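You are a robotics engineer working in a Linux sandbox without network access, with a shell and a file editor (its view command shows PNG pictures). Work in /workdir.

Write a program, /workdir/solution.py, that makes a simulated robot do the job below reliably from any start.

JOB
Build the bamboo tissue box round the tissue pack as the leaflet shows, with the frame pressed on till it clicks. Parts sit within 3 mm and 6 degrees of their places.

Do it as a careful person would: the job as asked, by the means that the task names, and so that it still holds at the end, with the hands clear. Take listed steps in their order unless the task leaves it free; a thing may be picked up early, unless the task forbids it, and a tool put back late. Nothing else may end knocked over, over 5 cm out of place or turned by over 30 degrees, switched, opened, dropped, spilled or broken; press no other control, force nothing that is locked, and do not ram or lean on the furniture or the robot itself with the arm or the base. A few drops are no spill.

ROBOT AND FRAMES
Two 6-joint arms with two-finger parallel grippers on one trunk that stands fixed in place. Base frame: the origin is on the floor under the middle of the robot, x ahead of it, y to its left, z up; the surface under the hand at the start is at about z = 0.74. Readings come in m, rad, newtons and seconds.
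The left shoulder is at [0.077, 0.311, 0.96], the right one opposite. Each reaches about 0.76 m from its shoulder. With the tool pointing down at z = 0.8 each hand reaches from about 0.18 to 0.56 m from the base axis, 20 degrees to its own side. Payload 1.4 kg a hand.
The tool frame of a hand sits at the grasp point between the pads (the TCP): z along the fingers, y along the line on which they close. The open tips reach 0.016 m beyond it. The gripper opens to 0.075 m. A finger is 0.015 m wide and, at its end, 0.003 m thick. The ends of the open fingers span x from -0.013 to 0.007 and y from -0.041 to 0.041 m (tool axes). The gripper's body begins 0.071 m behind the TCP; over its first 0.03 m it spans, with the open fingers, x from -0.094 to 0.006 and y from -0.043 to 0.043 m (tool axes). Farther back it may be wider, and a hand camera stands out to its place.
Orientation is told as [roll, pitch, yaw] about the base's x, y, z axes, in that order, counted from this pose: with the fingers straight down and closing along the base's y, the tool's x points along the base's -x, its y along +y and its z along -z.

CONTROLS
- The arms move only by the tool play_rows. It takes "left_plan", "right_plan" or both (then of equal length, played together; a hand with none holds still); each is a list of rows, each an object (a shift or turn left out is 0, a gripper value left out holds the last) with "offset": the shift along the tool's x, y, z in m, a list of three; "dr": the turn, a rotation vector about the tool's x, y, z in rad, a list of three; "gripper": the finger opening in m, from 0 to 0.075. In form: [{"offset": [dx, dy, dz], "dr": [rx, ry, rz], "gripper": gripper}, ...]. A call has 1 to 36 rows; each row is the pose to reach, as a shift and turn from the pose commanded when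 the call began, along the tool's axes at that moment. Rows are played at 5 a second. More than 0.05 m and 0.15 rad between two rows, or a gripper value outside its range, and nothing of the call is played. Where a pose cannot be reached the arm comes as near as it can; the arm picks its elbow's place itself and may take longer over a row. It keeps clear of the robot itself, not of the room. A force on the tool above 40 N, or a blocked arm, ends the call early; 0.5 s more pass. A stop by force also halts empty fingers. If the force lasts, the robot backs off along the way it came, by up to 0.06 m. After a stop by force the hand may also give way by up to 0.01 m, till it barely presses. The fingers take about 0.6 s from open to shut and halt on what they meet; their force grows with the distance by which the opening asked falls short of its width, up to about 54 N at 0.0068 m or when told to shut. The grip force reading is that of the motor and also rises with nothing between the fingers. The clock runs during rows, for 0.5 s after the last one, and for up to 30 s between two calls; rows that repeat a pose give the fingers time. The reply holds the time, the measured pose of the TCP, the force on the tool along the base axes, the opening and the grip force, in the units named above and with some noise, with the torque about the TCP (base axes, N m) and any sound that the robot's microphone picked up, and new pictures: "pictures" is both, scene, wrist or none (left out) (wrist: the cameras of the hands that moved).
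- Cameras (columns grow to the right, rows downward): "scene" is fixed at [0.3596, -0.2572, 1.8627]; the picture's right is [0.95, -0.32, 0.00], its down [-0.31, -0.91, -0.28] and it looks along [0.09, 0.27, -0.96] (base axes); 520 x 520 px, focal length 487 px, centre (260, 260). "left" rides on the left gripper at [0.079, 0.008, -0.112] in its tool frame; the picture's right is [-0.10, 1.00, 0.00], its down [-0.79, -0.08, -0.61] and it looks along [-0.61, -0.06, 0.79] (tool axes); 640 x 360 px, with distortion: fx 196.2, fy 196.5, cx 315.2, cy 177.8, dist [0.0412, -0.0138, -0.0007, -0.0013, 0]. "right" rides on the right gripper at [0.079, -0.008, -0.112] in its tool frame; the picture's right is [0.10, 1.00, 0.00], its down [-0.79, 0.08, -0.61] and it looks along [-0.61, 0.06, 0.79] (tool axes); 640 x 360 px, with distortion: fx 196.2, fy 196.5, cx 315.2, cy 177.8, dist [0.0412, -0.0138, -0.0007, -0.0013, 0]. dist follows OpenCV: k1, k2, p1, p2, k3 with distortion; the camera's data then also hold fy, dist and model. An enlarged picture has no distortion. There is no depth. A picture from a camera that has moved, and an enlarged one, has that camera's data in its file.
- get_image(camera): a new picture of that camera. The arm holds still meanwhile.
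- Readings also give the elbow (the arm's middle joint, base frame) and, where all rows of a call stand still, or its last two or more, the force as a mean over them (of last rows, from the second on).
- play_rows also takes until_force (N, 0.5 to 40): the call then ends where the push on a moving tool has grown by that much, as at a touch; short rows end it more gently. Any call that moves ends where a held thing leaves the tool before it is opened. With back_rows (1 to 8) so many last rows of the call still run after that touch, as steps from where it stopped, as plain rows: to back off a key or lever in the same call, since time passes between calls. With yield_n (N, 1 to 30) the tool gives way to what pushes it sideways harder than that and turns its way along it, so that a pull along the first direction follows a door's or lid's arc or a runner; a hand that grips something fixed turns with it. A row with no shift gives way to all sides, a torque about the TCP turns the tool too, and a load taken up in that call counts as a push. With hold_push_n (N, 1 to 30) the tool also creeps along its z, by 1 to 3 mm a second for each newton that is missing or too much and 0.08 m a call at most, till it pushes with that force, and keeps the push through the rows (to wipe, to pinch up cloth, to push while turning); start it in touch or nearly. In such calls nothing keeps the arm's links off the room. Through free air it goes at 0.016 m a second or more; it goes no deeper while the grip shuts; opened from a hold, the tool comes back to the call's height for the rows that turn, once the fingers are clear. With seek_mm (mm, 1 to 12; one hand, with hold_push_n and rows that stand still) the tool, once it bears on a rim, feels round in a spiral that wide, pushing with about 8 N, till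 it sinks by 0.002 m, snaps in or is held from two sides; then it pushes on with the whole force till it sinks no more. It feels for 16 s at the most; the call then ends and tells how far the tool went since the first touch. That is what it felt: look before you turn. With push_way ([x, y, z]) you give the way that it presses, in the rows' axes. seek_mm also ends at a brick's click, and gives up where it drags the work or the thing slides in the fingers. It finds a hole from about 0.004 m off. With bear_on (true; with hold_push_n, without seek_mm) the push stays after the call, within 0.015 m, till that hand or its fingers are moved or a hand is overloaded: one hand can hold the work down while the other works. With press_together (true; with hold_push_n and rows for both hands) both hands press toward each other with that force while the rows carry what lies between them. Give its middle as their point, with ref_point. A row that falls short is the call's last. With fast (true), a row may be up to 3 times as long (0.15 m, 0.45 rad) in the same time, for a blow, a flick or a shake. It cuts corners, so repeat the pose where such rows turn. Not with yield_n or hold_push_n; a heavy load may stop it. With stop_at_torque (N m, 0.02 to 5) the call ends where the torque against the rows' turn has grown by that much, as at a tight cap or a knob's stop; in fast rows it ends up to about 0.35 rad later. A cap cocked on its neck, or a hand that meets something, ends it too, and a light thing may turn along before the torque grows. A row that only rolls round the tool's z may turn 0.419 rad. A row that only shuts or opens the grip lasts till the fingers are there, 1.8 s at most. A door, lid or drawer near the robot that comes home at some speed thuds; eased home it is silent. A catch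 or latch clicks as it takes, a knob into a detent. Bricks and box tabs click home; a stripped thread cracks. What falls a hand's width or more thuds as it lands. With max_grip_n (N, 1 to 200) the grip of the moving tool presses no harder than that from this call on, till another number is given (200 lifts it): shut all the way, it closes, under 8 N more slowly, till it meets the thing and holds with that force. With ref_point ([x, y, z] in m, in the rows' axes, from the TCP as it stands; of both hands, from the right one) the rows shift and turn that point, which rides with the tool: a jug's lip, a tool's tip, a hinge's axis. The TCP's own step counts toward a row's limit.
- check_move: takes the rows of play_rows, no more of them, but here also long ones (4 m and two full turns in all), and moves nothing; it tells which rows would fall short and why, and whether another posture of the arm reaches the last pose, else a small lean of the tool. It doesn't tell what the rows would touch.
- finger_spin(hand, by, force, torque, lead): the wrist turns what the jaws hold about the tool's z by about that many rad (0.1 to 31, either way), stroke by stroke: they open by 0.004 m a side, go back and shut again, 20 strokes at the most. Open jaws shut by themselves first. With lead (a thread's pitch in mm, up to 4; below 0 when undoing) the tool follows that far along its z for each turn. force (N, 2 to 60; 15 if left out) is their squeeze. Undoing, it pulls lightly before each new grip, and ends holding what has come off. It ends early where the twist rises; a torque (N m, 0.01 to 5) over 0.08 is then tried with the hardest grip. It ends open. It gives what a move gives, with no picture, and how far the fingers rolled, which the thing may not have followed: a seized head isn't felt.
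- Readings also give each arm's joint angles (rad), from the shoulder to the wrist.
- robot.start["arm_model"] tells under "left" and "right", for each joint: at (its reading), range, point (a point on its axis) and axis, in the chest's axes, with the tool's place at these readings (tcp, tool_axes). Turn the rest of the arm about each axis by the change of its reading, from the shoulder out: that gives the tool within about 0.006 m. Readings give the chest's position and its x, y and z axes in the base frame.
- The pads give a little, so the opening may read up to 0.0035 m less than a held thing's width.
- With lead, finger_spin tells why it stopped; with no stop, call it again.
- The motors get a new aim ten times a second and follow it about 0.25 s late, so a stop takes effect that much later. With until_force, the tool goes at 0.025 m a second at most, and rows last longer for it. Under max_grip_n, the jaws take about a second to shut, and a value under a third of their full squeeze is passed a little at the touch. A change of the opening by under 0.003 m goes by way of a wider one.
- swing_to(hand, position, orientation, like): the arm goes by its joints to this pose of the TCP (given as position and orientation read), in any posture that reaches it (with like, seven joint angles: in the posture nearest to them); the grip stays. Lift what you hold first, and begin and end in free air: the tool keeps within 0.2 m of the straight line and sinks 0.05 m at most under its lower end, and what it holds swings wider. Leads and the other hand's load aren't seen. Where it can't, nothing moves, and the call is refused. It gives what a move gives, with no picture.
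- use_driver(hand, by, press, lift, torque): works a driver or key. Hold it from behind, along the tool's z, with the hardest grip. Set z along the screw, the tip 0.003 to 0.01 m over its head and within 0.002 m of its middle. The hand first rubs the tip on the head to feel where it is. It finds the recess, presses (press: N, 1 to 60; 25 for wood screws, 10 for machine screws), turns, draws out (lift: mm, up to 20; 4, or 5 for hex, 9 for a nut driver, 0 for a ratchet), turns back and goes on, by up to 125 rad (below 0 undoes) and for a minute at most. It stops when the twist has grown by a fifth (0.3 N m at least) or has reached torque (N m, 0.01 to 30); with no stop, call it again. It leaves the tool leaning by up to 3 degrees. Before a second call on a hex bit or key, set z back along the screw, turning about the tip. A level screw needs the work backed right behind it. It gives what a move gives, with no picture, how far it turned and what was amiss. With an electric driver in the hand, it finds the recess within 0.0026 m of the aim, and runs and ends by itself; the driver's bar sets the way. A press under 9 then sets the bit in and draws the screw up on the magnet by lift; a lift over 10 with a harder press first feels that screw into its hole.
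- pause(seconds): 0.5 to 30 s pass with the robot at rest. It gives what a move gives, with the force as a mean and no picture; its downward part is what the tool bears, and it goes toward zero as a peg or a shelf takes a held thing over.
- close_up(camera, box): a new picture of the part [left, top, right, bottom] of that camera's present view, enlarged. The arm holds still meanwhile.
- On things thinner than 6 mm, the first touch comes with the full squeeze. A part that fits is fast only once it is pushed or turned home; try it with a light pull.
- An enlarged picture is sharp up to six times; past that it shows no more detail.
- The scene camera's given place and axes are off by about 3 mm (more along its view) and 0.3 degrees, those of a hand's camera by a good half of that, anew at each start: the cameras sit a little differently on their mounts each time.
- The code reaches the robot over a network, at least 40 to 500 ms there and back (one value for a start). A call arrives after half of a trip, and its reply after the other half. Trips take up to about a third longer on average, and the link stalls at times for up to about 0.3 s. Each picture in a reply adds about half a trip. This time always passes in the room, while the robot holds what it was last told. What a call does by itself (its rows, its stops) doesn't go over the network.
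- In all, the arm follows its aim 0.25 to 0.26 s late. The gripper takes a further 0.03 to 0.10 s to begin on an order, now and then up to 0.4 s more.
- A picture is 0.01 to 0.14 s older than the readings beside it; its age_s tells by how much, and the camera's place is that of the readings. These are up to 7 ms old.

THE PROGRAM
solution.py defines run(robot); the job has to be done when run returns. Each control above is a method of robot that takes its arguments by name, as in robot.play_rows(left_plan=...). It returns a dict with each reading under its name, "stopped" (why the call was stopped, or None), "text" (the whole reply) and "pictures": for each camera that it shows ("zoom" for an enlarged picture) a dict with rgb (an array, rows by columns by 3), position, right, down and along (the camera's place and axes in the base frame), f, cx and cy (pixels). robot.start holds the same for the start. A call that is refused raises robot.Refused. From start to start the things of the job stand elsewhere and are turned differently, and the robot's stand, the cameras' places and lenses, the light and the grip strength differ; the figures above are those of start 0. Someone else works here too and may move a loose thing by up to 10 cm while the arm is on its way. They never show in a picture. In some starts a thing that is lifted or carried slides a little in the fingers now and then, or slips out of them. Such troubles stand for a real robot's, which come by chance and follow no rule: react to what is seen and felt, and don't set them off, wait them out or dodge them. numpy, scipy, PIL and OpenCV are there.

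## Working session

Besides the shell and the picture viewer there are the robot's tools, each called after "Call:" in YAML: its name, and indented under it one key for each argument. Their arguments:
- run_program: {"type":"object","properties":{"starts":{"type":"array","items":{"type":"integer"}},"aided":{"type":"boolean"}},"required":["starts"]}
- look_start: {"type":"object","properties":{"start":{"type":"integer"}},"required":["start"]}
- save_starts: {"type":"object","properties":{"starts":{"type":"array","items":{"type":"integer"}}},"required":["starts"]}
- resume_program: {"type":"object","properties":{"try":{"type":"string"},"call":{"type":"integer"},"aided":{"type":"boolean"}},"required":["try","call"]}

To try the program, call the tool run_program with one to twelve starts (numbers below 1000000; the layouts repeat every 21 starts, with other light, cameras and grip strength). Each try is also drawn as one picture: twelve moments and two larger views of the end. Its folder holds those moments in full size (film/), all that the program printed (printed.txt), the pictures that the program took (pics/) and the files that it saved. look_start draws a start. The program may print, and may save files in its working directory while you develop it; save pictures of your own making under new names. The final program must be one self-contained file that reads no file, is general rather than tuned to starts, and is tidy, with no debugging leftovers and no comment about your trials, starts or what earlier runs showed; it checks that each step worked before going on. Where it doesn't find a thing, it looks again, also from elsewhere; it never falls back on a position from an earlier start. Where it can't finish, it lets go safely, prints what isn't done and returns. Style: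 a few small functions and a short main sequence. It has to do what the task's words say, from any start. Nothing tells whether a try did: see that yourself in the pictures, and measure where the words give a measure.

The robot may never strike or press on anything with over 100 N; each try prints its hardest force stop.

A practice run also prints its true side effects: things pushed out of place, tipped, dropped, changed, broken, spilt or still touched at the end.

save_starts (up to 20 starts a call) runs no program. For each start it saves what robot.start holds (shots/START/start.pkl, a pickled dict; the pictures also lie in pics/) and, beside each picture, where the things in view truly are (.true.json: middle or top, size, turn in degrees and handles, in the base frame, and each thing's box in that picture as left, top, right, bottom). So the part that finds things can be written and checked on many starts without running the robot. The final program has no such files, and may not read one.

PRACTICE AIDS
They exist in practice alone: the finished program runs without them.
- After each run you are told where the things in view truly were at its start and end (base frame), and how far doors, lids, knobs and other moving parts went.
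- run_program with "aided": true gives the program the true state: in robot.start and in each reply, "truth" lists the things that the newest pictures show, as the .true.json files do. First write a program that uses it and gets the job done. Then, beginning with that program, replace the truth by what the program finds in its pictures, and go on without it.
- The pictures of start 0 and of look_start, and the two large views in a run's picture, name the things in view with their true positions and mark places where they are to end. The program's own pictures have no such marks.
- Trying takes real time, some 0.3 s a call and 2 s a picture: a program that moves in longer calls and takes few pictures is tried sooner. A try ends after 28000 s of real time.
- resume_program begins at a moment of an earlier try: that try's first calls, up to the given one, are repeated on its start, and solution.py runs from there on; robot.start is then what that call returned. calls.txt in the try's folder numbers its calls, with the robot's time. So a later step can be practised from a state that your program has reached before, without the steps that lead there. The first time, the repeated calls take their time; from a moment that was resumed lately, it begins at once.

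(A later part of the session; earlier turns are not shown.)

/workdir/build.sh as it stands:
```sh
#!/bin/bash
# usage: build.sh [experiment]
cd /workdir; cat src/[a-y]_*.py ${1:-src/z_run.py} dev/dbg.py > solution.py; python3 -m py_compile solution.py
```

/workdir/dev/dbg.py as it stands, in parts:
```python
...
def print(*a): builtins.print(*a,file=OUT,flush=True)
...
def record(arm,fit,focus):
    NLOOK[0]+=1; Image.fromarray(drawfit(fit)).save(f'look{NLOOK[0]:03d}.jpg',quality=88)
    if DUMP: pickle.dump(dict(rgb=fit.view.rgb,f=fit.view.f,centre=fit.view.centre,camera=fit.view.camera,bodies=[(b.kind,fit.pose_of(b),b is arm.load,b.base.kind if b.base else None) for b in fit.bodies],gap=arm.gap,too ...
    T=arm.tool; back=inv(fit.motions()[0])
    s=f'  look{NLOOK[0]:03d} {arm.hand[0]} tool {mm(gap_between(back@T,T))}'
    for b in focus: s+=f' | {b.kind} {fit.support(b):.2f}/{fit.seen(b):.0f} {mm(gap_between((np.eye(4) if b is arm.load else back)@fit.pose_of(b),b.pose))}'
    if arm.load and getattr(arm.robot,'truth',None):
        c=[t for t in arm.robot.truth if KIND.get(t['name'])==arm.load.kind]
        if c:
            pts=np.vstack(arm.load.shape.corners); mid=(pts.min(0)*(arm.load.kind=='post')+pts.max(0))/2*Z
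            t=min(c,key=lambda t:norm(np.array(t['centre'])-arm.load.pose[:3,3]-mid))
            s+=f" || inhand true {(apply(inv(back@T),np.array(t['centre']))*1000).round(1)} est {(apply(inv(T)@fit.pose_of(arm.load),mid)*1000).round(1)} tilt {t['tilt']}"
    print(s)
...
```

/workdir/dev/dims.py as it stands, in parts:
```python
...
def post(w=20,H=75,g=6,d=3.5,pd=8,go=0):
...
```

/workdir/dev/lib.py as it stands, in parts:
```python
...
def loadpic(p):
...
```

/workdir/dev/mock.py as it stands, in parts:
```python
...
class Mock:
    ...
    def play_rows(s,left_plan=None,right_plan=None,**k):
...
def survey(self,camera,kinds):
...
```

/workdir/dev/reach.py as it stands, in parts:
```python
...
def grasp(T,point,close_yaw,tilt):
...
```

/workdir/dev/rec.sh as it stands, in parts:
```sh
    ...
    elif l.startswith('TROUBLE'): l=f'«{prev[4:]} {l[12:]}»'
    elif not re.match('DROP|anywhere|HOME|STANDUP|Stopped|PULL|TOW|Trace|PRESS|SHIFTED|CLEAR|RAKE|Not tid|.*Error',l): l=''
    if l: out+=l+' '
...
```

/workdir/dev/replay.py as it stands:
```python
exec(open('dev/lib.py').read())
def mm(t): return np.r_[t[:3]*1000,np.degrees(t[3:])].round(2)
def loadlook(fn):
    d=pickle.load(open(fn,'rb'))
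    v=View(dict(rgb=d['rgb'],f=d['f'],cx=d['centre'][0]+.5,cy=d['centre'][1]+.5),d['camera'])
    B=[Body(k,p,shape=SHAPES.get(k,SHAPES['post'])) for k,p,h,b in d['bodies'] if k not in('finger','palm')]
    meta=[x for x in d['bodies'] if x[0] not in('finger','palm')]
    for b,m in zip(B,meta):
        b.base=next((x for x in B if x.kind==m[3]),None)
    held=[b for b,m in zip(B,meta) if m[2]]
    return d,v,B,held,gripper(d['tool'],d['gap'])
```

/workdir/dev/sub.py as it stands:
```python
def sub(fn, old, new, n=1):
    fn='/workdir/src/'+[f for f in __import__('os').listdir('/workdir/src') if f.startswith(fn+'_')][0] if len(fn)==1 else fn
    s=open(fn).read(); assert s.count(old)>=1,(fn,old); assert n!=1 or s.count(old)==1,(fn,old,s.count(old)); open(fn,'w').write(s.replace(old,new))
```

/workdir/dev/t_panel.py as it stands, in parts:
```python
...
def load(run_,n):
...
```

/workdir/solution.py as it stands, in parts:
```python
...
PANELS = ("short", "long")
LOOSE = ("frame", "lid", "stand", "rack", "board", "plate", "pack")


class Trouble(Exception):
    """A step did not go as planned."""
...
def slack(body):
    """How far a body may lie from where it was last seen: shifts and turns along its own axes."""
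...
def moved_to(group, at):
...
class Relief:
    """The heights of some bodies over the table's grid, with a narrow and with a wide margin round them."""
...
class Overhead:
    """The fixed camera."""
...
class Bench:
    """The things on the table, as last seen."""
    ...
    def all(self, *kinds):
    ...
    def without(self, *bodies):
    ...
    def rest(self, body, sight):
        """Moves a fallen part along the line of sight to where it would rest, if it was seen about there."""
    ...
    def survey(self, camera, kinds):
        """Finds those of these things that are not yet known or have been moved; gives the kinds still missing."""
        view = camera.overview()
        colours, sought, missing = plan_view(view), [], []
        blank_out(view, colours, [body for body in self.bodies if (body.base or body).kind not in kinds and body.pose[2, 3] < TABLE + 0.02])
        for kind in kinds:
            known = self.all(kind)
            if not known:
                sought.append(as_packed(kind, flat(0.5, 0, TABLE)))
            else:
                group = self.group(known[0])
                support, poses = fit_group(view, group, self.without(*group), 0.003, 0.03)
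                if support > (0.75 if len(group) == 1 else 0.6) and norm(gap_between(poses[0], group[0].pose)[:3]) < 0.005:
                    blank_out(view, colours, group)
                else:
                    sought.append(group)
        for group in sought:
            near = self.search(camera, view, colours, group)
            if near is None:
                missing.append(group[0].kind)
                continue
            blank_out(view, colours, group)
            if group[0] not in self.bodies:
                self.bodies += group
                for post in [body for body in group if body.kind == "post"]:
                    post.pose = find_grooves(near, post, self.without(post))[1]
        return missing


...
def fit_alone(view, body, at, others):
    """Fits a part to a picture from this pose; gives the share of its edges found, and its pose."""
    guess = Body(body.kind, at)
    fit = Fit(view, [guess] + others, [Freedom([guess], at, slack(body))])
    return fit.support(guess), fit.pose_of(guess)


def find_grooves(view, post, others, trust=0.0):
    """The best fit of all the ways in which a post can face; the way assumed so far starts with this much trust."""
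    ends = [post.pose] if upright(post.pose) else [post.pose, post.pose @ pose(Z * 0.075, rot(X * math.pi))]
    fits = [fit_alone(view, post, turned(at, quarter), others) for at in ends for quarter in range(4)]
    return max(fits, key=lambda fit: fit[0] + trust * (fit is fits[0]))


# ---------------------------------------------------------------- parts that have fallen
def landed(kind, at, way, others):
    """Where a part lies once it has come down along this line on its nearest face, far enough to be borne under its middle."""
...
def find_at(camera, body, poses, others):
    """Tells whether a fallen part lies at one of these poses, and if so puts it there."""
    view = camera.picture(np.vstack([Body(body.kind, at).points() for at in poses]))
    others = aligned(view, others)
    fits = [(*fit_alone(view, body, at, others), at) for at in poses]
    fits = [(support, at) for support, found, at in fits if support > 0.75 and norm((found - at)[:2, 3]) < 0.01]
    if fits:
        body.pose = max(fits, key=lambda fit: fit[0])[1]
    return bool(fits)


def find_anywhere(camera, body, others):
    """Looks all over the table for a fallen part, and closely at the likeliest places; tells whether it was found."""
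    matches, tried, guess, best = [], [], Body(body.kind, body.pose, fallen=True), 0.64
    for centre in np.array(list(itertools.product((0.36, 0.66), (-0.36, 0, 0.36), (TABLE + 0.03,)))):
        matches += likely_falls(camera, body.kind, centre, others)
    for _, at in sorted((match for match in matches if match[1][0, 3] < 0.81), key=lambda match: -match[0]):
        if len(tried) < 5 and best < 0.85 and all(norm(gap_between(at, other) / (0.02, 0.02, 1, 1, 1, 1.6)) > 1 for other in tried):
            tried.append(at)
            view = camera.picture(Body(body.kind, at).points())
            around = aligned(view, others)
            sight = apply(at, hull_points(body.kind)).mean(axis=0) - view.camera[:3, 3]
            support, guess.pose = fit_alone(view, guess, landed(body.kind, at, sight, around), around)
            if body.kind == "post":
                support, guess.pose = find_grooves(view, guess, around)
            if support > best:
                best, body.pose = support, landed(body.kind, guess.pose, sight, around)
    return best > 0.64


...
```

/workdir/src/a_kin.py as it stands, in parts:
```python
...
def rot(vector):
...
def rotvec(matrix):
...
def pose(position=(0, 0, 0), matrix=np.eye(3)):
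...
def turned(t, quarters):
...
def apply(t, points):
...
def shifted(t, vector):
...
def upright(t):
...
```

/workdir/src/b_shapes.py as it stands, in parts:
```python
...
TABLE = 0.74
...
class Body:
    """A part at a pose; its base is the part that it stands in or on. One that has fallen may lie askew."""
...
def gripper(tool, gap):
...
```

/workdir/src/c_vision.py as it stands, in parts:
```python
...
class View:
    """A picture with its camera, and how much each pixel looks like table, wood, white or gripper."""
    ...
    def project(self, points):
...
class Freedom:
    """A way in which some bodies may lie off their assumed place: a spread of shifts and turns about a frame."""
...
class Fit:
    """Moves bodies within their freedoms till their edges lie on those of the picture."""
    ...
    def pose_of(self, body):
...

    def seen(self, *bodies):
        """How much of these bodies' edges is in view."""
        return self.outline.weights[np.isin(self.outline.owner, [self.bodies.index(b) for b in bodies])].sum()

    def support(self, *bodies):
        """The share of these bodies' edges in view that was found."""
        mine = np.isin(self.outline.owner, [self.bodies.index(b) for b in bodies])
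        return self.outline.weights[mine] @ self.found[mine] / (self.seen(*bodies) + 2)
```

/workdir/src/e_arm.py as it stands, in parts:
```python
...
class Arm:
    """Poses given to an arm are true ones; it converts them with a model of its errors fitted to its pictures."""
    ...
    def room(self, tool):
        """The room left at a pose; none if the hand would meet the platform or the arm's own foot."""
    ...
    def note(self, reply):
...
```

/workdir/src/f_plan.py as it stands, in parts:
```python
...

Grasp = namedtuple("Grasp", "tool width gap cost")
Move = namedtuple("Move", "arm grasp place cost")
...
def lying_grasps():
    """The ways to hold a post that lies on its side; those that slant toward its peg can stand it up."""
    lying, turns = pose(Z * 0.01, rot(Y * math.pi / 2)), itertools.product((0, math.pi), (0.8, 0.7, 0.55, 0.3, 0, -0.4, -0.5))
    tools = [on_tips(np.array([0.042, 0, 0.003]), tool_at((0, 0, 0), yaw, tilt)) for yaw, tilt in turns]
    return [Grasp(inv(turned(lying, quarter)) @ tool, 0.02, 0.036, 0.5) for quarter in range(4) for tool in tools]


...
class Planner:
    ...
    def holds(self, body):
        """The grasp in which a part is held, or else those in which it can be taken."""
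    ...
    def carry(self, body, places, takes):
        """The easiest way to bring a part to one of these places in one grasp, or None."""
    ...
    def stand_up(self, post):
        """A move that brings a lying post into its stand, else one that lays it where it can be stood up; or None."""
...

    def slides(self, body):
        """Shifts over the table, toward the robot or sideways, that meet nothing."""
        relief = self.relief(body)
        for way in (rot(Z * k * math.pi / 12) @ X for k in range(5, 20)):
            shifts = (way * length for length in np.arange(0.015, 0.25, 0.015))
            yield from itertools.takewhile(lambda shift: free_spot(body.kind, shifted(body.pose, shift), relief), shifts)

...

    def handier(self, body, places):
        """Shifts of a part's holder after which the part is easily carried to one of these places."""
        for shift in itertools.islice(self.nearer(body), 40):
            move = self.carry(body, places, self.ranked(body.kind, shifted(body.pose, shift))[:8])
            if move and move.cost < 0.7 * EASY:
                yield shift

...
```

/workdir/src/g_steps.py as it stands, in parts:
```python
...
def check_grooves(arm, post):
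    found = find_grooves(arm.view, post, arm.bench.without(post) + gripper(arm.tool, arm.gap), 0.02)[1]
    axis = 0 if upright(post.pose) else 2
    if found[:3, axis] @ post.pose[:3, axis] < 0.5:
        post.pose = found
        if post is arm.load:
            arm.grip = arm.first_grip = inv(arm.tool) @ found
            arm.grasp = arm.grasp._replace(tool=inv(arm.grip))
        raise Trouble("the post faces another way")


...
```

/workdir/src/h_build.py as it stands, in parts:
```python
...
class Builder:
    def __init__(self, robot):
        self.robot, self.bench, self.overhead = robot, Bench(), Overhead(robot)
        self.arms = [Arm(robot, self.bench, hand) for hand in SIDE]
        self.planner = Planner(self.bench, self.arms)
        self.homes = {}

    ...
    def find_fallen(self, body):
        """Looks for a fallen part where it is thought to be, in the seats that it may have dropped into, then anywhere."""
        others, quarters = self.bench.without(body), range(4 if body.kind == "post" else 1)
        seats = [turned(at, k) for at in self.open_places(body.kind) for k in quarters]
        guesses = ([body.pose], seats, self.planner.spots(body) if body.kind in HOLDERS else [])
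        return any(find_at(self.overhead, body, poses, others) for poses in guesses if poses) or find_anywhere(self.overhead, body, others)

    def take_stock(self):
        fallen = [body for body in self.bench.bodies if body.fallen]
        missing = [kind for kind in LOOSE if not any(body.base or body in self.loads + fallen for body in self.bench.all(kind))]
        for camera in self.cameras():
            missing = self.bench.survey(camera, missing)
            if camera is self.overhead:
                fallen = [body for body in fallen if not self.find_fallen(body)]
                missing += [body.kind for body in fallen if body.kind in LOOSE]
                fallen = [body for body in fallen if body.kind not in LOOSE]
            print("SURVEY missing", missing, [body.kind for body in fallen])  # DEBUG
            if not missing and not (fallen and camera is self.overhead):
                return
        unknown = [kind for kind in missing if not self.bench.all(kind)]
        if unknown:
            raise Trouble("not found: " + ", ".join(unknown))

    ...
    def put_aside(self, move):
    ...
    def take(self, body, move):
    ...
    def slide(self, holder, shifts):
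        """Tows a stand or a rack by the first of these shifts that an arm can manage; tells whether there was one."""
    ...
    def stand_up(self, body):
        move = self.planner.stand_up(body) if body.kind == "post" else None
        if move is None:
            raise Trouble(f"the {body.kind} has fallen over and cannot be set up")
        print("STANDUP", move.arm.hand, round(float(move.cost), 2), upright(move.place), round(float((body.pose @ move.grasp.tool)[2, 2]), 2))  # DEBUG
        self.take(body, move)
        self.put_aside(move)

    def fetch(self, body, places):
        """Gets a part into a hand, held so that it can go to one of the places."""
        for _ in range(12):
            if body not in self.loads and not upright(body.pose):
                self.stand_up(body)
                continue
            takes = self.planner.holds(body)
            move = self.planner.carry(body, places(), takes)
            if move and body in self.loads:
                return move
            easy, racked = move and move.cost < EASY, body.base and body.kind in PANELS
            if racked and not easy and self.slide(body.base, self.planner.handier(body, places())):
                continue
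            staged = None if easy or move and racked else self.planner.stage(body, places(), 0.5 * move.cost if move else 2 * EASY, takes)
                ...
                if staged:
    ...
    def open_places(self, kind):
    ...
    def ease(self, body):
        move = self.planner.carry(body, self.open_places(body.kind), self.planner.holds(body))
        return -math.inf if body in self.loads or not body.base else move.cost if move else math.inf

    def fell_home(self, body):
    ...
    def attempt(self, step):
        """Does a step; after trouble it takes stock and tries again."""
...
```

View /tmp/a.jpg

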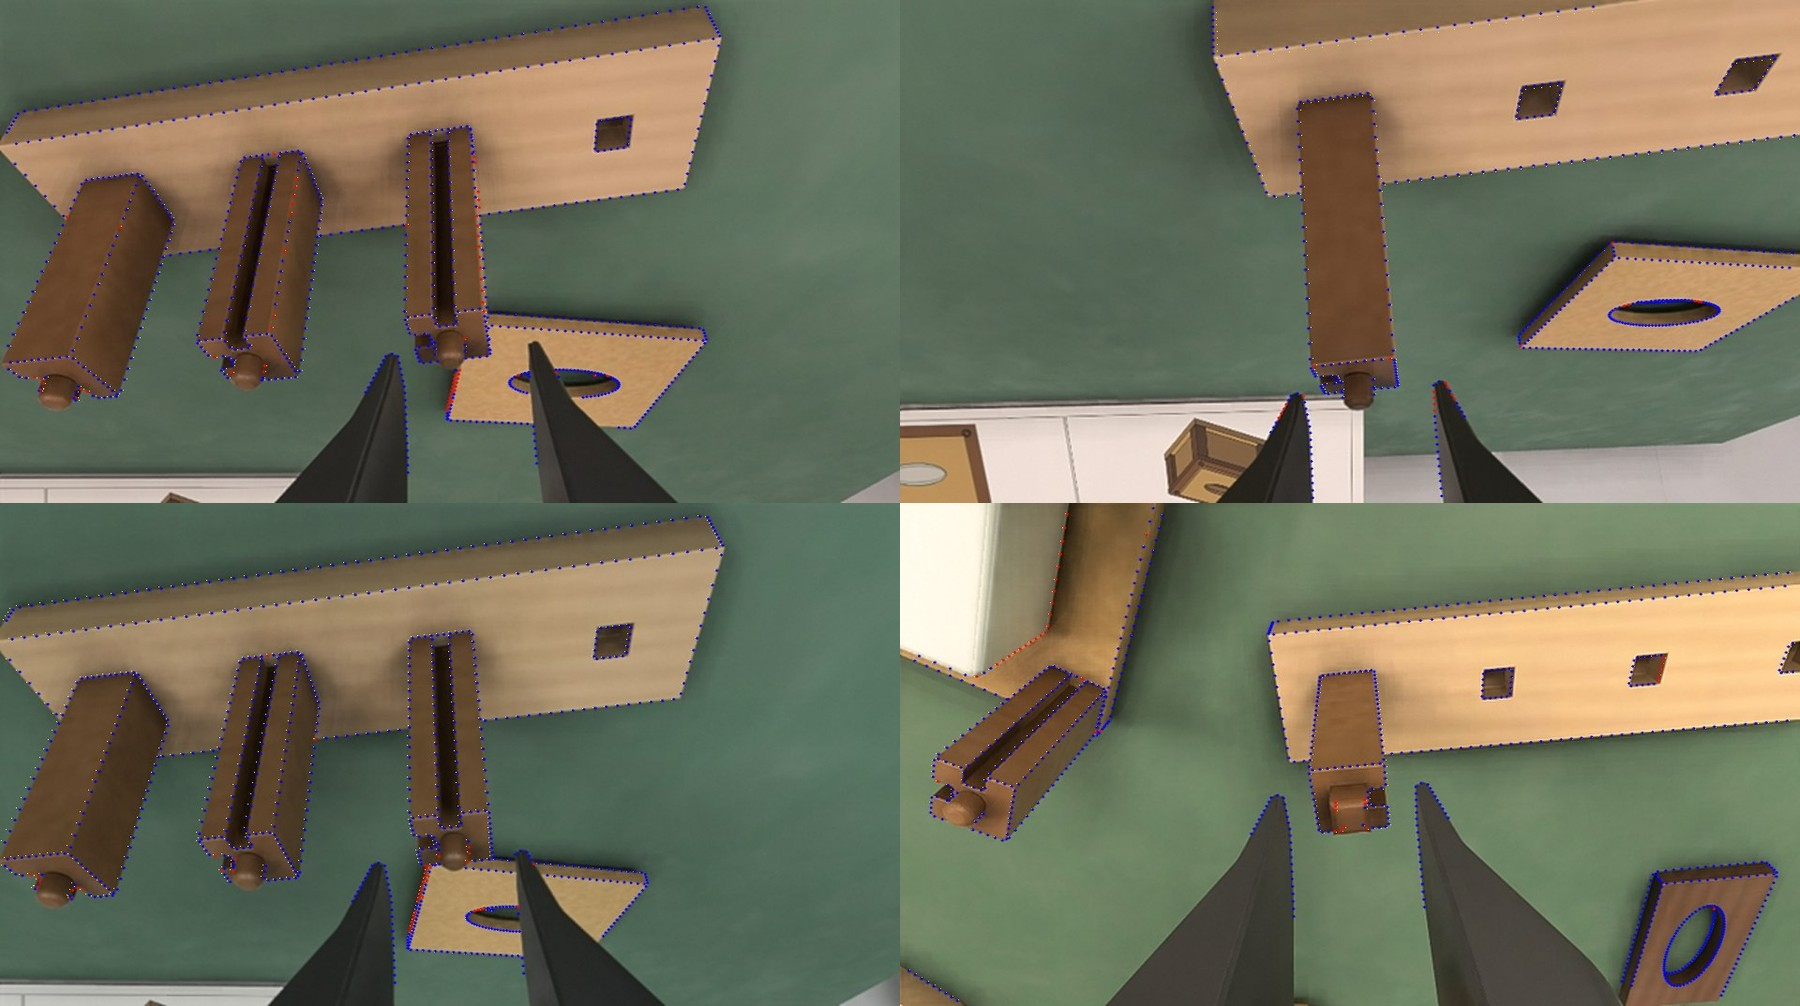

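```bash
cd /workdir && cat > dev/t_ends5.py <<'EOF'
exec(open('dev/replay.py').read())
cases=json.load(open('dev/ends.json')); out=[]
for i,(run,n) in enumerate(cases):
    d,v,B,held,g=loadlook(f'runs/{run}/{n}.pkl'); p=[b for b in B if b.kind=='post' and not upright(b.pose)][0]
    p.fallen=not held; others=[b for b in B if b is not p]+g; r=[]
    ends=[p.pose, p.pose @ pose(Z * 0.075, rot(X * math.pi))]
    for at in ends[::-1 if i in(35,36) else 1]:
        for q in range(4):
            guess=Body('post',turned(at,q)); f=Fit(v,[guess]+others,[Freedom([guess],guess.pose,slack(p))]); m=f.outline.owner==0
            r.append((apply(inv(guess.pose),f.rest[m])*1000,f.outline.weights[m],f.found[m]))
    out.append((run,n,r))
pickle.dump(out,open('/tmp/ends.pkl','wb'))
EOF
cat > dev/t_gro4.py <<'EOF'
import pickle,numpy as np
np.set_printoptions(precision=3,suppress=True,linewidth=200)
R=pickle.load(open('/tmp/gro0.pkl','rb'))+pickle.load(open('/tmp/gro1.pkl','rb')); E=pickle.load(open('/tmp/ends.pkl','rb'))
def sh(w,f,m): return w[m]@f[m]/(w[m].sum()+2)
end=lambda p:np.abs(p[:,2]-37.5)>37.4
mid=lambda p,r=2.8:np.abs(p[:,:2]).min(1)<r
M={'share':lambda p,w,f:sh(w,f,w>0),'ends':lambda p,w,f:sh(w,f,end(p)),'endsmid':lambda p,w,f:sh(w,f,end(p)&mid(p)),'endsmid5':lambda p,w,f:sh(w,f,end(p)&mid(p,5.1)),
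 'avg ends':lambda p,w,f:(sh(w,f,w>0)+sh(w,f,end(p)))/2,'avg endsmid':lambda p,w,f:(sh(w,f,w>0)+sh(w,f,end(p)&mid(p)))/2,'avg endsmid5':lambda p,w,f:(sh(w,f,w>0)+sh(w,f,end(p)&mid(p,5.1)))/2,
 'avg face':lambda p,w,f:(sh(w,f,w>0)+sh(w,f,(np.abs(np.abs(p[:,2]-37.5)-37.5)<.1)&mid(p)))/2,
 'avg3':lambda p,w,f:(sh(w,f,w>0)+sh(w,f,(np.abs(np.abs(p[:,2]-37.5)-37.5)<.1)&mid(p))+sh(w,f,np.abs(p[:,2]-37.5)>37.6))/3}
for k,fn in M.items():
    s=np.array([[fn(*x) for x in r[2]] for r in R]); m=s[:,0]-s[:,1:].max(1); o=np.argsort(m)[:5]
    s=np.array([[fn(*x) for x in r[2]] for r in E]); e=s[:,:4].max(1)-s[:,4:].max(1); oe=np.argsort(e)[:5]
    print(f'{k:13s} grooves median %.3f'%np.median(m),m[o],' ends %.3f'%np.median(e),e[oe])
EOF
export OMP_NUM_THREADS=1 OPENBLAS_NUM_THREADS=1; python3 dev/t_ends5.py; python3 dev/t_gro4.py
```

```text
share         grooves median 0.045 [-0.01   0.007  0.008  0.012  0.012]  ends 0.171 [0.051 0.06  0.077 0.083 0.084]
ends          grooves median 0.054 [-0.016 -0.014 -0.009 -0.002  0.006]  ends 0.328 [0.051 0.092 0.103 0.117 0.126]
endsmid       grooves median 0.105 [-0.022  0.004  0.009  0.022  0.027]  ends 0.299 [0.015 0.062 0.096 0.115 0.115]
endsmid5      grooves median 0.078 [-0.026 -0.024 -0.012 -0.005  0.009]  ends 0.348 [0.065 0.078 0.145 0.155 0.161]
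avg ends      grooves median 0.051 [-0.001 -0.001  0.001  0.002  0.013]  ends 0.258 [0.056 0.09  0.097 0.105 0.105]
avg endsmid   grooves median 0.080 [-0.005  0.011  0.019  0.021  0.024]  ends 0.247 [0.078 0.087 0.103 0.106 0.113]
avg endsmid5  grooves median 0.063 [-0.007 -0.005 -0.     0.006  0.014]  ends 0.269 [0.062 0.092 0.124 0.127 0.135]
avg face      grooves median 0.150 [0.028 0.041 0.053 0.054 0.056]  ends 0.104 [-0.17  -0.097 -0.082 -0.073 -0.067]
avg3          grooves median 0.098 [0.006 0.012 0.021 0.029 0.039]  ends 0.214 [0.038 0.039 0.05  0.057 0.057]
```

```bash
cd /workdir && python3 - <<'EOF'
exec(open('dev/sub.py').read())
sub('c','''    def seen(self, *bodies):
        """How much of these bodies' edges is in view."""
        return self.outline.weights[np.isin(self.outline.owner, [self.bodies.index(b) for b in bodies])].sum()

    def support(self, *bodies):
        """The share of these bodies' edges in view that was found."""
        mine = np.isin(self.outline.owner, [self.bodies.index(b) for b in bodies])
        return self.outline.weights[mine] @ self.found[mine] / (self.seen(*bodies) + 2)
''','''    def support(self, *bodies, among=True):
        """The share of these bodies' edges in view that was found, or of some among them."""
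        weights = self.outline.weights * np.isin(self.outline.owner, [self.bodies.index(b) for b in bodies]) * among
        return weights @ self.found / (weights.sum() + 2)
''')
sub('dev/dbg.py','{fit.seen(b):.0f}','{fit.outline.weights[fit.outline.owner==fit.bodies.index(b)].sum():.0f}')
sub('d','''    """Fits a part to a picture from this pose; gives the share of its edges found, and its pose."""
    guess = Body(body.kind, at)
    fit = Fit(view, [guess] + others, [Freedom([guess], at, slack(body))])
    return fit.support(guess), fit.pose_of(guess)


def find_grooves(view, post, others, trust=0.0):
    """The best fit of all the ways in which a post can face; the way assumed so far starts with this much trust."""
    ends = [post.pose] if upright(post.pose) else [post.pose, post.pose @ pose(Z * 0.075, rot(X * math.pi))]
    fits = [fit_alone(view, post, turned(at, quarter), others) for at in ends for quarter in range(4)]
    print("grooves", np.round([s[0] for s in fits], 2))  # DEBUG
    return max(fits, key=lambda fit: fit[0] + trust * (fit is fits[0]))
''','''    """Fits a part to a picture from this pose; for a post it also tells how well the notches in its ends were found."""
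    guess = Body(body.kind, at)
    fit = Fit(view, [guess] + others, [Freedom([guess], at, slack(body))])
    x, y, z = np.abs(apply(inv(at), fit.rest) * 1000 - Z * 37.5).T
    notches = (np.minimum(x, y) < 2.8) & (np.abs(z - 37.5) < 0.1)
    return Match(fit.support(guess), fit.pose_of(guess), fit.support(guess, among=notches))


def find_grooves(view, post, others, trust=0.0):
    """The best match of all the ways in which a post can face; the way assumed so far starts with this much trust."""
    best = []
    for end in [post.pose] if upright(post.pose) else [post.pose, post.pose @ pose(Z * 0.075, rot(X * math.pi))]:
        matches = [fit_alone(view, post, turned(end, quarter), others) for quarter in range(4)]
        print("grooves", np.round([m.support for m in matches], 2), np.round([m.notches for m in matches], 2))  # DEBUG
        best.append(max(matches, key=lambda match: match.support / 2 + match.notches + trust * (match is matches[0])))
    return max(best, key=lambda match: match.support)
''')
sub('d','''LOOSE = ("frame", "lid", "stand", "rack", "board", "plate", "pack")
''','''LOOSE = ("frame", "lid", "stand", "rack", "board", "plate", "pack")
Match = namedtuple("Match", "support pose notches")
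''')
sub('d','find_grooves(near, post, self.without(post))[1]','find_grooves(near, post, self.without(post)).pose')
sub('g',"gripper(arm.tool, arm.gap), 0.02)[1]","gripper(arm.tool, arm.gap), 0.02).pose")
sub('d','''    fits = [(*fit_alone(view, body, at, others), at) for at in poses]
    print("   find_at", body.kind, [(round(float(s), 2), round(float(norm((found - at)[:3, 3]) * 1000))) for s, found, at in fits])  # DEBUG
    fits = [(support, at) for support, found, at in fits if support > 0.75 and norm((found - at)[:2, 3]) < 0.01]
''','''    fits = [(fit_alone(view, body, at, others), at) for at in poses]
    print("   find_at", body.kind, [(round(float(m.support), 2), round(float(norm((m.pose - at)[:3, 3]) * 1000))) for m, at in fits])  # DEBUG
    fits = [(match.support, at) for match, at in fits if match.support > 0.75 and norm((match.pose - at)[:2, 3]) < 0.01]
''')
sub('d','''            support, guess.pose = fit_alone(view, guess, landed(body.kind, at, sight, around), around)
            if body.kind == "post":
                support, guess.pose = find_grooves(view, guess, around)
''','''            support, guess.pose = fit_alone(view, guess, landed(body.kind, at, sight, around), around)[:2]
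            if body.kind == "post":
                support, guess.pose = find_grooves(view, guess, around)[:2]
''')
EOF
ls runs/034_start300/pics | head -20
cat > dev/t_ov.py <<'EOF'
exec(open('dev/replay.py').read())
import builtins
def print(*a):
    if a[0]=='grooves': LOG.append(a[1:])
    if a[0]=='search' and a[1]=='stand': SUP.append((a[2].max(),a[3][0]))
class Cam:
    def __init__(s,d): s.scene=sorted(glob.glob(d+'/pics/*scene.png')); s.z=sorted(glob.glob(d+'/pics/*zoom*.png'))[:10]
    def overview(s): return View(loadpic([f for f in s.scene if '000_' not in f][0]))
    def picture(s,pts):
        vs=[View(loadpic(f)) for f in s.z]; vs=[v for v in vs if v.camera[2,3]>1.4]
        return min(vs,key=lambda v:norm(v.project(pts.mean(0))-v.size/2))
res=[];SUP=[]
for d in sorted(glob.glob('runs/03[0134]_*'))[int(sys.argv[1])::2]:
    LOG=[]; b=Bench(); b.survey(Cam(d),['frame','lid','stand'])
    if len(LOG)<4: builtins.print(d,'none'); continue
    a=np.array(LOG[-4:]); sc=a[:,0]/2+a[:,1]
    pats=[(np.array(p)+k)%4 for p in([0,1,1,2],[2,1,1,0]) for k in range(4)]
    t=max(pats,key=lambda p:sc[range(4),p].sum())
    for i in range(4):
        r=[]
        for s in (a[i,0],a[i,1],sc[i]): s=np.roll(s,-t[i]); r.append(s[0]-s[1:].max())
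        res.append(r+[a[i,0].max()])
res=np.array(res); builtins.print(len(res),'\n',np.sort(res,0)[:6].T,np.median(res,0),np.min(SUP,0))
EOF
export OMP_NUM_THREADS=1 OPENBLAS_NUM_THREADS=1; python3 dev/t_ov.py 0 & python3 dev/t_ov.py 1; wait
```

```text
000_left.json
000_left.png
000_right.json
000_right.png
000_scene.json
000_scene.png
007_scene.json
007_scene.png
008_zoom.json
008_zoom.png
009_zoom.json
009_zoom.png
010_zoom.json
010_zoom.png
011_zoom.json
011_zoom.png
013_zoom.json
013_zoom.png
014_zoom.json
014_zoom.png
96 
 [[-0.01   0.02   0.02   0.02   0.02   0.03 ]
 [ 0.16   0.16   0.16   0.17   0.17   0.17 ]
 [ 0.17   0.175  0.185  0.185  0.19   0.195]
 [ 0.84   0.84   0.84   0.84   0.85   0.86 ]] [0.05  0.24  0.275 0.91 ] [0.83 0.81]
96 
 [[-0.02   0.01   0.02   0.02   0.03   0.03 ]
 [ 0.08   0.12   0.13   0.14   0.15   0.16 ]
 [ 0.09   0.11   0.135  0.16   0.165  0.175]
 [ 0.76   0.8    0.8    0.81   0.81   0.84 ]] [0.05  0.24  0.275 0.91 ] [0.83 0.85]
```

```bash
cd /workdir && python3 - <<'EOF'
exec(open('dev/sub.py').read())
sub('g',"gripper(arm.tool, arm.gap), 0.02).pose","gripper(arm.tool, arm.gap), 0.04).pose")
sub('f','Grasp = namedtuple("Grasp", "tool width gap cost")','Grasp = namedtuple("Grasp", "tool width gap cost lying", defaults=[False])')
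sub('f','@ tool, 0.02, 0.036, 0.5) for quarter','@ tool, 0.02, 0.036, 0.5, True) for quarter')
sub('h','''            if body not in self.loads and not upright(body.pose):
                self.stand_up(body)
                continue
            takes = self.planner.holds(body)
''','''            takes = self.planner.holds(body)
            if takes[0].grasp.lying if takes else not upright(body.pose):
                self.stand_up(body)
                continue
''')
sub('h','''        move = self.planner.stand_up(body) if body.kind == "post" else None
        if move is None:
            raise Trouble(f"the {body.kind} has fallen over and cannot be set up")
        print("STANDUP", move.arm.hand, round(float(move.cost), 2), upright(move.place), round(float((body.pose @ move.grasp.tool)[2, 2]), 2))  # DEBUG
        self.take(body, move)
        self.put_aside(move)
''','''        """Takes a lying post a step toward its stand, or tows the stand off if the fingers have no room."""
        move, stand = self.planner.stand_up(body) if body.kind == "post" else None, self.bench.all("stand")[0]
        if move:
            print("STANDUP", move.arm.hand, round(float(move.cost), 2), upright(move.place), round(float((body.pose @ move.grasp.tool)[2, 2]), 2))  # DEBUG
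            self.take(body, move)
            self.put_aside(move)
        elif body.kind != "post" or self.planner.holds(body) or not self.slide(stand, self.planner.freeing(body, stand)):
            raise Trouble(f"the {body.kind} has fallen over and cannot be set up")
''')
sub('f','''    def slides(self, body):
        """Shifts over the table, toward the robot or sideways, that meet nothing."""
        relief = self.relief(body)
        for way in (rot(Z * k * math.pi / 12) @ X for k in range(5, 20)):
''','''    def slides(self, body, bearings=range(75, 300, 15)):
        """Shifts over the table that meet nothing, as a rule toward the robot or sideways."""
        relief = self.relief(body)
        for way in (rot(Z * math.radians(bearing)) @ X for bearing in bearings):
''')
sub('f','''    def handier(self, body, places):''','''    def freeing(self, body, holder):
        """Shifts of a holder that make room to grasp a part beside it, short ones first."""
        group = self.bench.group(holder)
        for shift in sorted(self.slides(holder, range(0, 360, 30)), key=lambda shift: abs(norm(shift) - 0.035))[:30]:
            relief = Relief(self.bench.without(body, *group) + moved_to(group, shifted(holder.pose, 0.7 * shift)))
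            if any(self.takes(body.kind, body.pose, relief)):
                yield shift

    def handier(self, body, places):''')
sub('h','''        move = self.planner.carry(body, self.open_places(body.kind), self.planner.holds(body))
        return -math.inf if body in self.loads or not body.base else move.cost if move else math.inf
''','''        """Ranks parts: one in a hand or out of its holder goes first, or last if it has not been found or cannot be grasped."""
        takes = [] if body in self.lost else self.planner.holds(body)
        if not body.base:
            return -2 if body in self.loads else -1 if takes else math.inf
        move = self.planner.carry(body, self.open_places(body.kind), takes)
        return move.cost if move else 99
''')
sub('h','self.homes = {}','self.homes, self.lost = {}, []')
sub('h','''                fallen = [body for body in fallen if body.kind not in LOOSE]
''','''                fallen = self.lost = [body for body in fallen if body.kind not in LOOSE]
''')
sub('h','''        return any(find_at(self.overhead, body, poses, others) for poses in guesses if poses) or find_anywhere(self.overhead, body, others)
''','''        return (any(find_at(self.overhead, body, poses, others) for poses in guesses if poses)
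                or body.kind not in PANELS and find_anywhere(self.overhead, body, others))
''')
EOF
cat > dev/e18.py <<'EOF'


def run(robot):
    builder = Builder(robot)
    steps = [("find the kit", builder.find_kit), ("lay the floor board", builder.lay_board)]
    steps += [(kind, functools.partial(builder.fit, kind)) for kind in ("pack","post","post","post","post")]
    try:
        while steps:
            builder.attempt(steps[0][1])
            del steps[0]
    except Trouble as trouble:
        print(f"Stopped, as {trouble}. Not done: {', '.join(name for name, _ in steps)}.")
    for step in (builder.withdraw, builder.put_back_holders, builder.withdraw):
        try:
            builder.attempt(step)
        except Trouble as trouble:
            print(f"Not tidied up, as {trouble}.")

_play=Arm.play; RNG=[None]; DONE=set(); VIEWS=[]; NF=[0]
def play(self,readings,gap=None,**o):
    b=self.load
    if b and b.kind=='post' and len(readings)>12 and id(b) not in DONE and not self.grasp.lying and b.pose[2,3]<TABLE+.05:
        DONE.add(id(b))
        k=int(RNG[0].choice([0,0,1,2,3,4,5,6,8,10])); print('DROP',b.kind,k)
        steps=[inv(self.command)@r for r in readings[:k+1]]
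        rows=[{"offset":s[:3,3].tolist(),"dr":rotvec(s).tolist()} for s in steps]; rows[k]['gripper']=float(self.grasp.gap)
        self.note(self.robot.play_rows(**{self.hand+'_plan':rows})); self.command=readings[k]
        return _play(self,[self.command],0.045)
    return _play(self,readings,gap,**o)
Arm.play=play
_pic=Overhead.picture
def pic(self,points):
    v=_pic(self,points); VIEWS.append(v); return v
Overhead.picture=pic
_ff=Builder.find_fallen
def ff(self,body):
    del VIEWS[:]; before=[(b.kind,b.pose,b.base.kind if b.base else None,b.fallen,b is body) for b in self.bench.bodies]
    r=_ff(self,body); tr=None
    if body.kind=='post' and self.robot.truth:
        T=[t for t in self.truth0 if t['name']=='grooved post']
        T=[(min(norm(apply(b.pose,Z*.0365)-t['centre']) for b in self.bench.all('post') if b is not body),k) for k,t in enumerate(T)],T
        d,k=max(T[0]); tr=T[1][k]
        self.overhead.picture(np.array(tr['centre'])+.04*np.array([X,-X,Y,-Y]))
        NF[0]+=1
        print('FALL',NF[0],r,'true',np.array(tr['centre'])*1000,'tilt',tr['tilt'],'sep',round(d*1000),'err',(apply(body.pose,Z*.0365)-tr['centre'])*1000//1,'from drop',round(norm((apply([b[1] for b in before if b[4]][0],Z*.0365)-tr['centre'])[:2])*1000))
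        pk=lambda v:dict(rgb=v.rgb,f=v.f,centre=v.centre,camera=v.camera)
        pickle.dump(dict(bodies=before,truth=tr,first=pk(self.overhead.first),view=pk(self.overhead.view),zooms=[pk(v) for v in VIEWS]),open(f'fall{NF[0]:02d}.pkl','wb'))
    return r
Builder.find_fallen=ff
_ov=Overhead.overview
def ov(self):
    v=_ov(self); Builder.truth0=self.robot.truth; return v
Overhead.overview=ov
_run0=run
def run(robot):
    RNG[0]=np.random.default_rng(int(robot.start['pictures']['scene']['rgb'].astype(np.int64).sum()))
    _run0(robot)
EOF
sed -i "s/'DROP|anywhere|/'DROP|FALL|/" dev/rec.sh
cat dev/mockall.sh; export OMP_NUM_THREADS=1 OPENBLAS_NUM_THREADS=1; ./build.sh && time bash dev/mockall.sh 2>&1 | tail -25 | cut -c1-200; ./build.sh dev/e18.py
```

```text
export OMP_NUM_THREADS=1 OPENBLAS_NUM_THREADS=1; cd /workdir
python3 dev/mock.py 0 1 2 3 4 5 6 7 8 > /tmp/m1.txt & python3 dev/mock.py 9 10 11 12 13 14 15 16 17 18 19 209 > /tmp/m2.txt; wait; cat /tmp/m1.txt /tmp/m2.txt | sed 's/post ([^|]*| //g; s/post-[^|]*| //g; s/TOW rack right \[[^]]*\]/T/g; s/\.[0-9][0-9][0-9]//g; s/  */ /g' | cut -c1-360
## 0 robot 770s cpu 58s: pack-- | PULL left [-105 -28 0. ] 0.92 | pack (L0.92, 0.8) (L0.9, 0.95) | RAKE lid- | RAKE lid- | RAKE lid- | RAKE lid- | lid-- | PULL right [-104. 0. 0.] 0.92 | lid (R0.99, 0
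## 1 robot 847s cpu 24s: board (L0.91, 0.8) (L0.86, 0.8) | pack-- | PULL right [-105 28 0. ] 1.02 | pack-- | PULL right [-100 -26 0. ] 0.6 | plate (L1.29, 0.8) (L1.11, 0.8) | lid (L1.14, 0.8) (L1.14, 
## 2 robot 800s cpu 31s: pack (R1.11, 0.95) (R0.73, 0.8) | RAKE lid (0.8) | plate-- | PULL left [-52. 90 0. ] 0.75 | plate-- | PULL left [-69 69 0. ] 0.55 | plate-- | PULL left [-68. 0. 0.] 0.3 | lid 
## 3 robot 764s cpu 15s: pack-- | PULL left [-104. 0. 0.] 0.75 | RAKE lid (1.02) | long (R0.5, 0.7)- | T | T
## 4 robot 823s cpu 13s: plate-- | PULL left [-104. 0. 0.] 0.8 | plate (L0.84, 0.8) (L0.8, 0.4) | T | T | lid (L0.99, 0.7) (L0.99, 0.7) | T
## 5 robot 818s cpu 11s: pack (L1.41, 0.8) (L1.19, 0.95) | T | T | T | lid (L0.99, 0.7) (L0.99, 0.7) | T
## 6 robot 694s cpu 8s: pack- (R1.24, 0.95) | lid (R0.5, 0.7)-
## 7 robot 896s cpu 84s: pack-- | PULL right [-100 -26 0. ] 0.75 | RAKE lid (1.02) | plate-- | PULL left [-104. 0. 0.] 0.8 | plate-- | PULL left [-94 -25 0. ] 0.55 | T | frame-- | PULL right [-100 26 
## 8 robot 786s cpu 59s: CLEAR plate [ 0.38 -0.2 ] | board-- | PULL left [-73 73 0. ] 0.8 | board (L0.77, 0.8) (L0.77, 0.8) | long (R0.68, 0.55)- | lid-- | PULL right [-52. -90 0. ] 0.8 | lid (R0.64, 
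## 9 robot 789s cpu 18s: pack-- | PULL left [-25 -94 0. ] 0.75 | pack-- | PULL left [-94 -54.5 0. ] 0.8 | pack-- | PULL left [-83. 0. 0.] 0.55 | plate (L0.64, 0.8)- | T | T
## 10 robot 749s cpu 11s: pack-- | PULL left [-74. 0. 0.] 0.55 | plate (L0.64, 0.8)- | T | lid (L0.52, 0.2)- | T
## 11 robot 761s cpu 13s: plate-- | PULL left [-100 -26 0. ] 0.75 | T | T | T
## 12 robot 751s cpu 9s: T | lid (R0.95, 0.8) (R1.14, 0.8) | T
## 13 robot 768s cpu 49s: plate-- | PULL left [-100 26 0. ] 0.8 | plate-- | PULL left [-49. 84.87 0. ] 0.55 | plate (L0.57, 0.2)- | lid (L1.14, 0.8) (L1.14, 0.8)
## 14 robot 794s cpu 12s: T | long (L0.64, 0.8)- | T | lid (L0.99, 0.7) (L0.99, 0.7) | T
## 15 robot 808s cpu 15s: CLEAR plate [0.42 0.2 ] | pack- (R1.11, 0.95) | RAKE lid (0.8) | lid (L1.14, 0.8) (L1.14, 0.8)
## 16 robot 834s cpu 28s: RAKE lid (0.92) | plate (L0.72, 0.8) (L0.72, 0.8) | T | lid-- | PULL left [-104. 0. 0.] 0.8 | lid (L0.8, 0.55) (L0.8, 0.55) | T
## 17 robot 728s cpu 8s: board (L0.88, 0.8) (L1.2, 0.8) | lid (L1.14, 0.8) (L1.14, 0.8)
## 18 robot 756s cpu 8s: plate (L0.66, 0.8)- | T | lid (L0.99, 0.7) (L0.99, 0.7) | T
## 19 robot 762s cpu 9s: board (L0.57, 0.7)- | T | T | lid (L0.8, 0.55) (L0.8, 0.55) | T
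## 209 robot 827s cpu 16s: pack- (R1.88, 0.95) | RAKE lid (0.8) | T | lid (L0.99, 0.7) (L0.99, 0.7) | T
real	5m2.670s
user	8m7.358s
sys	0m5.469s
```

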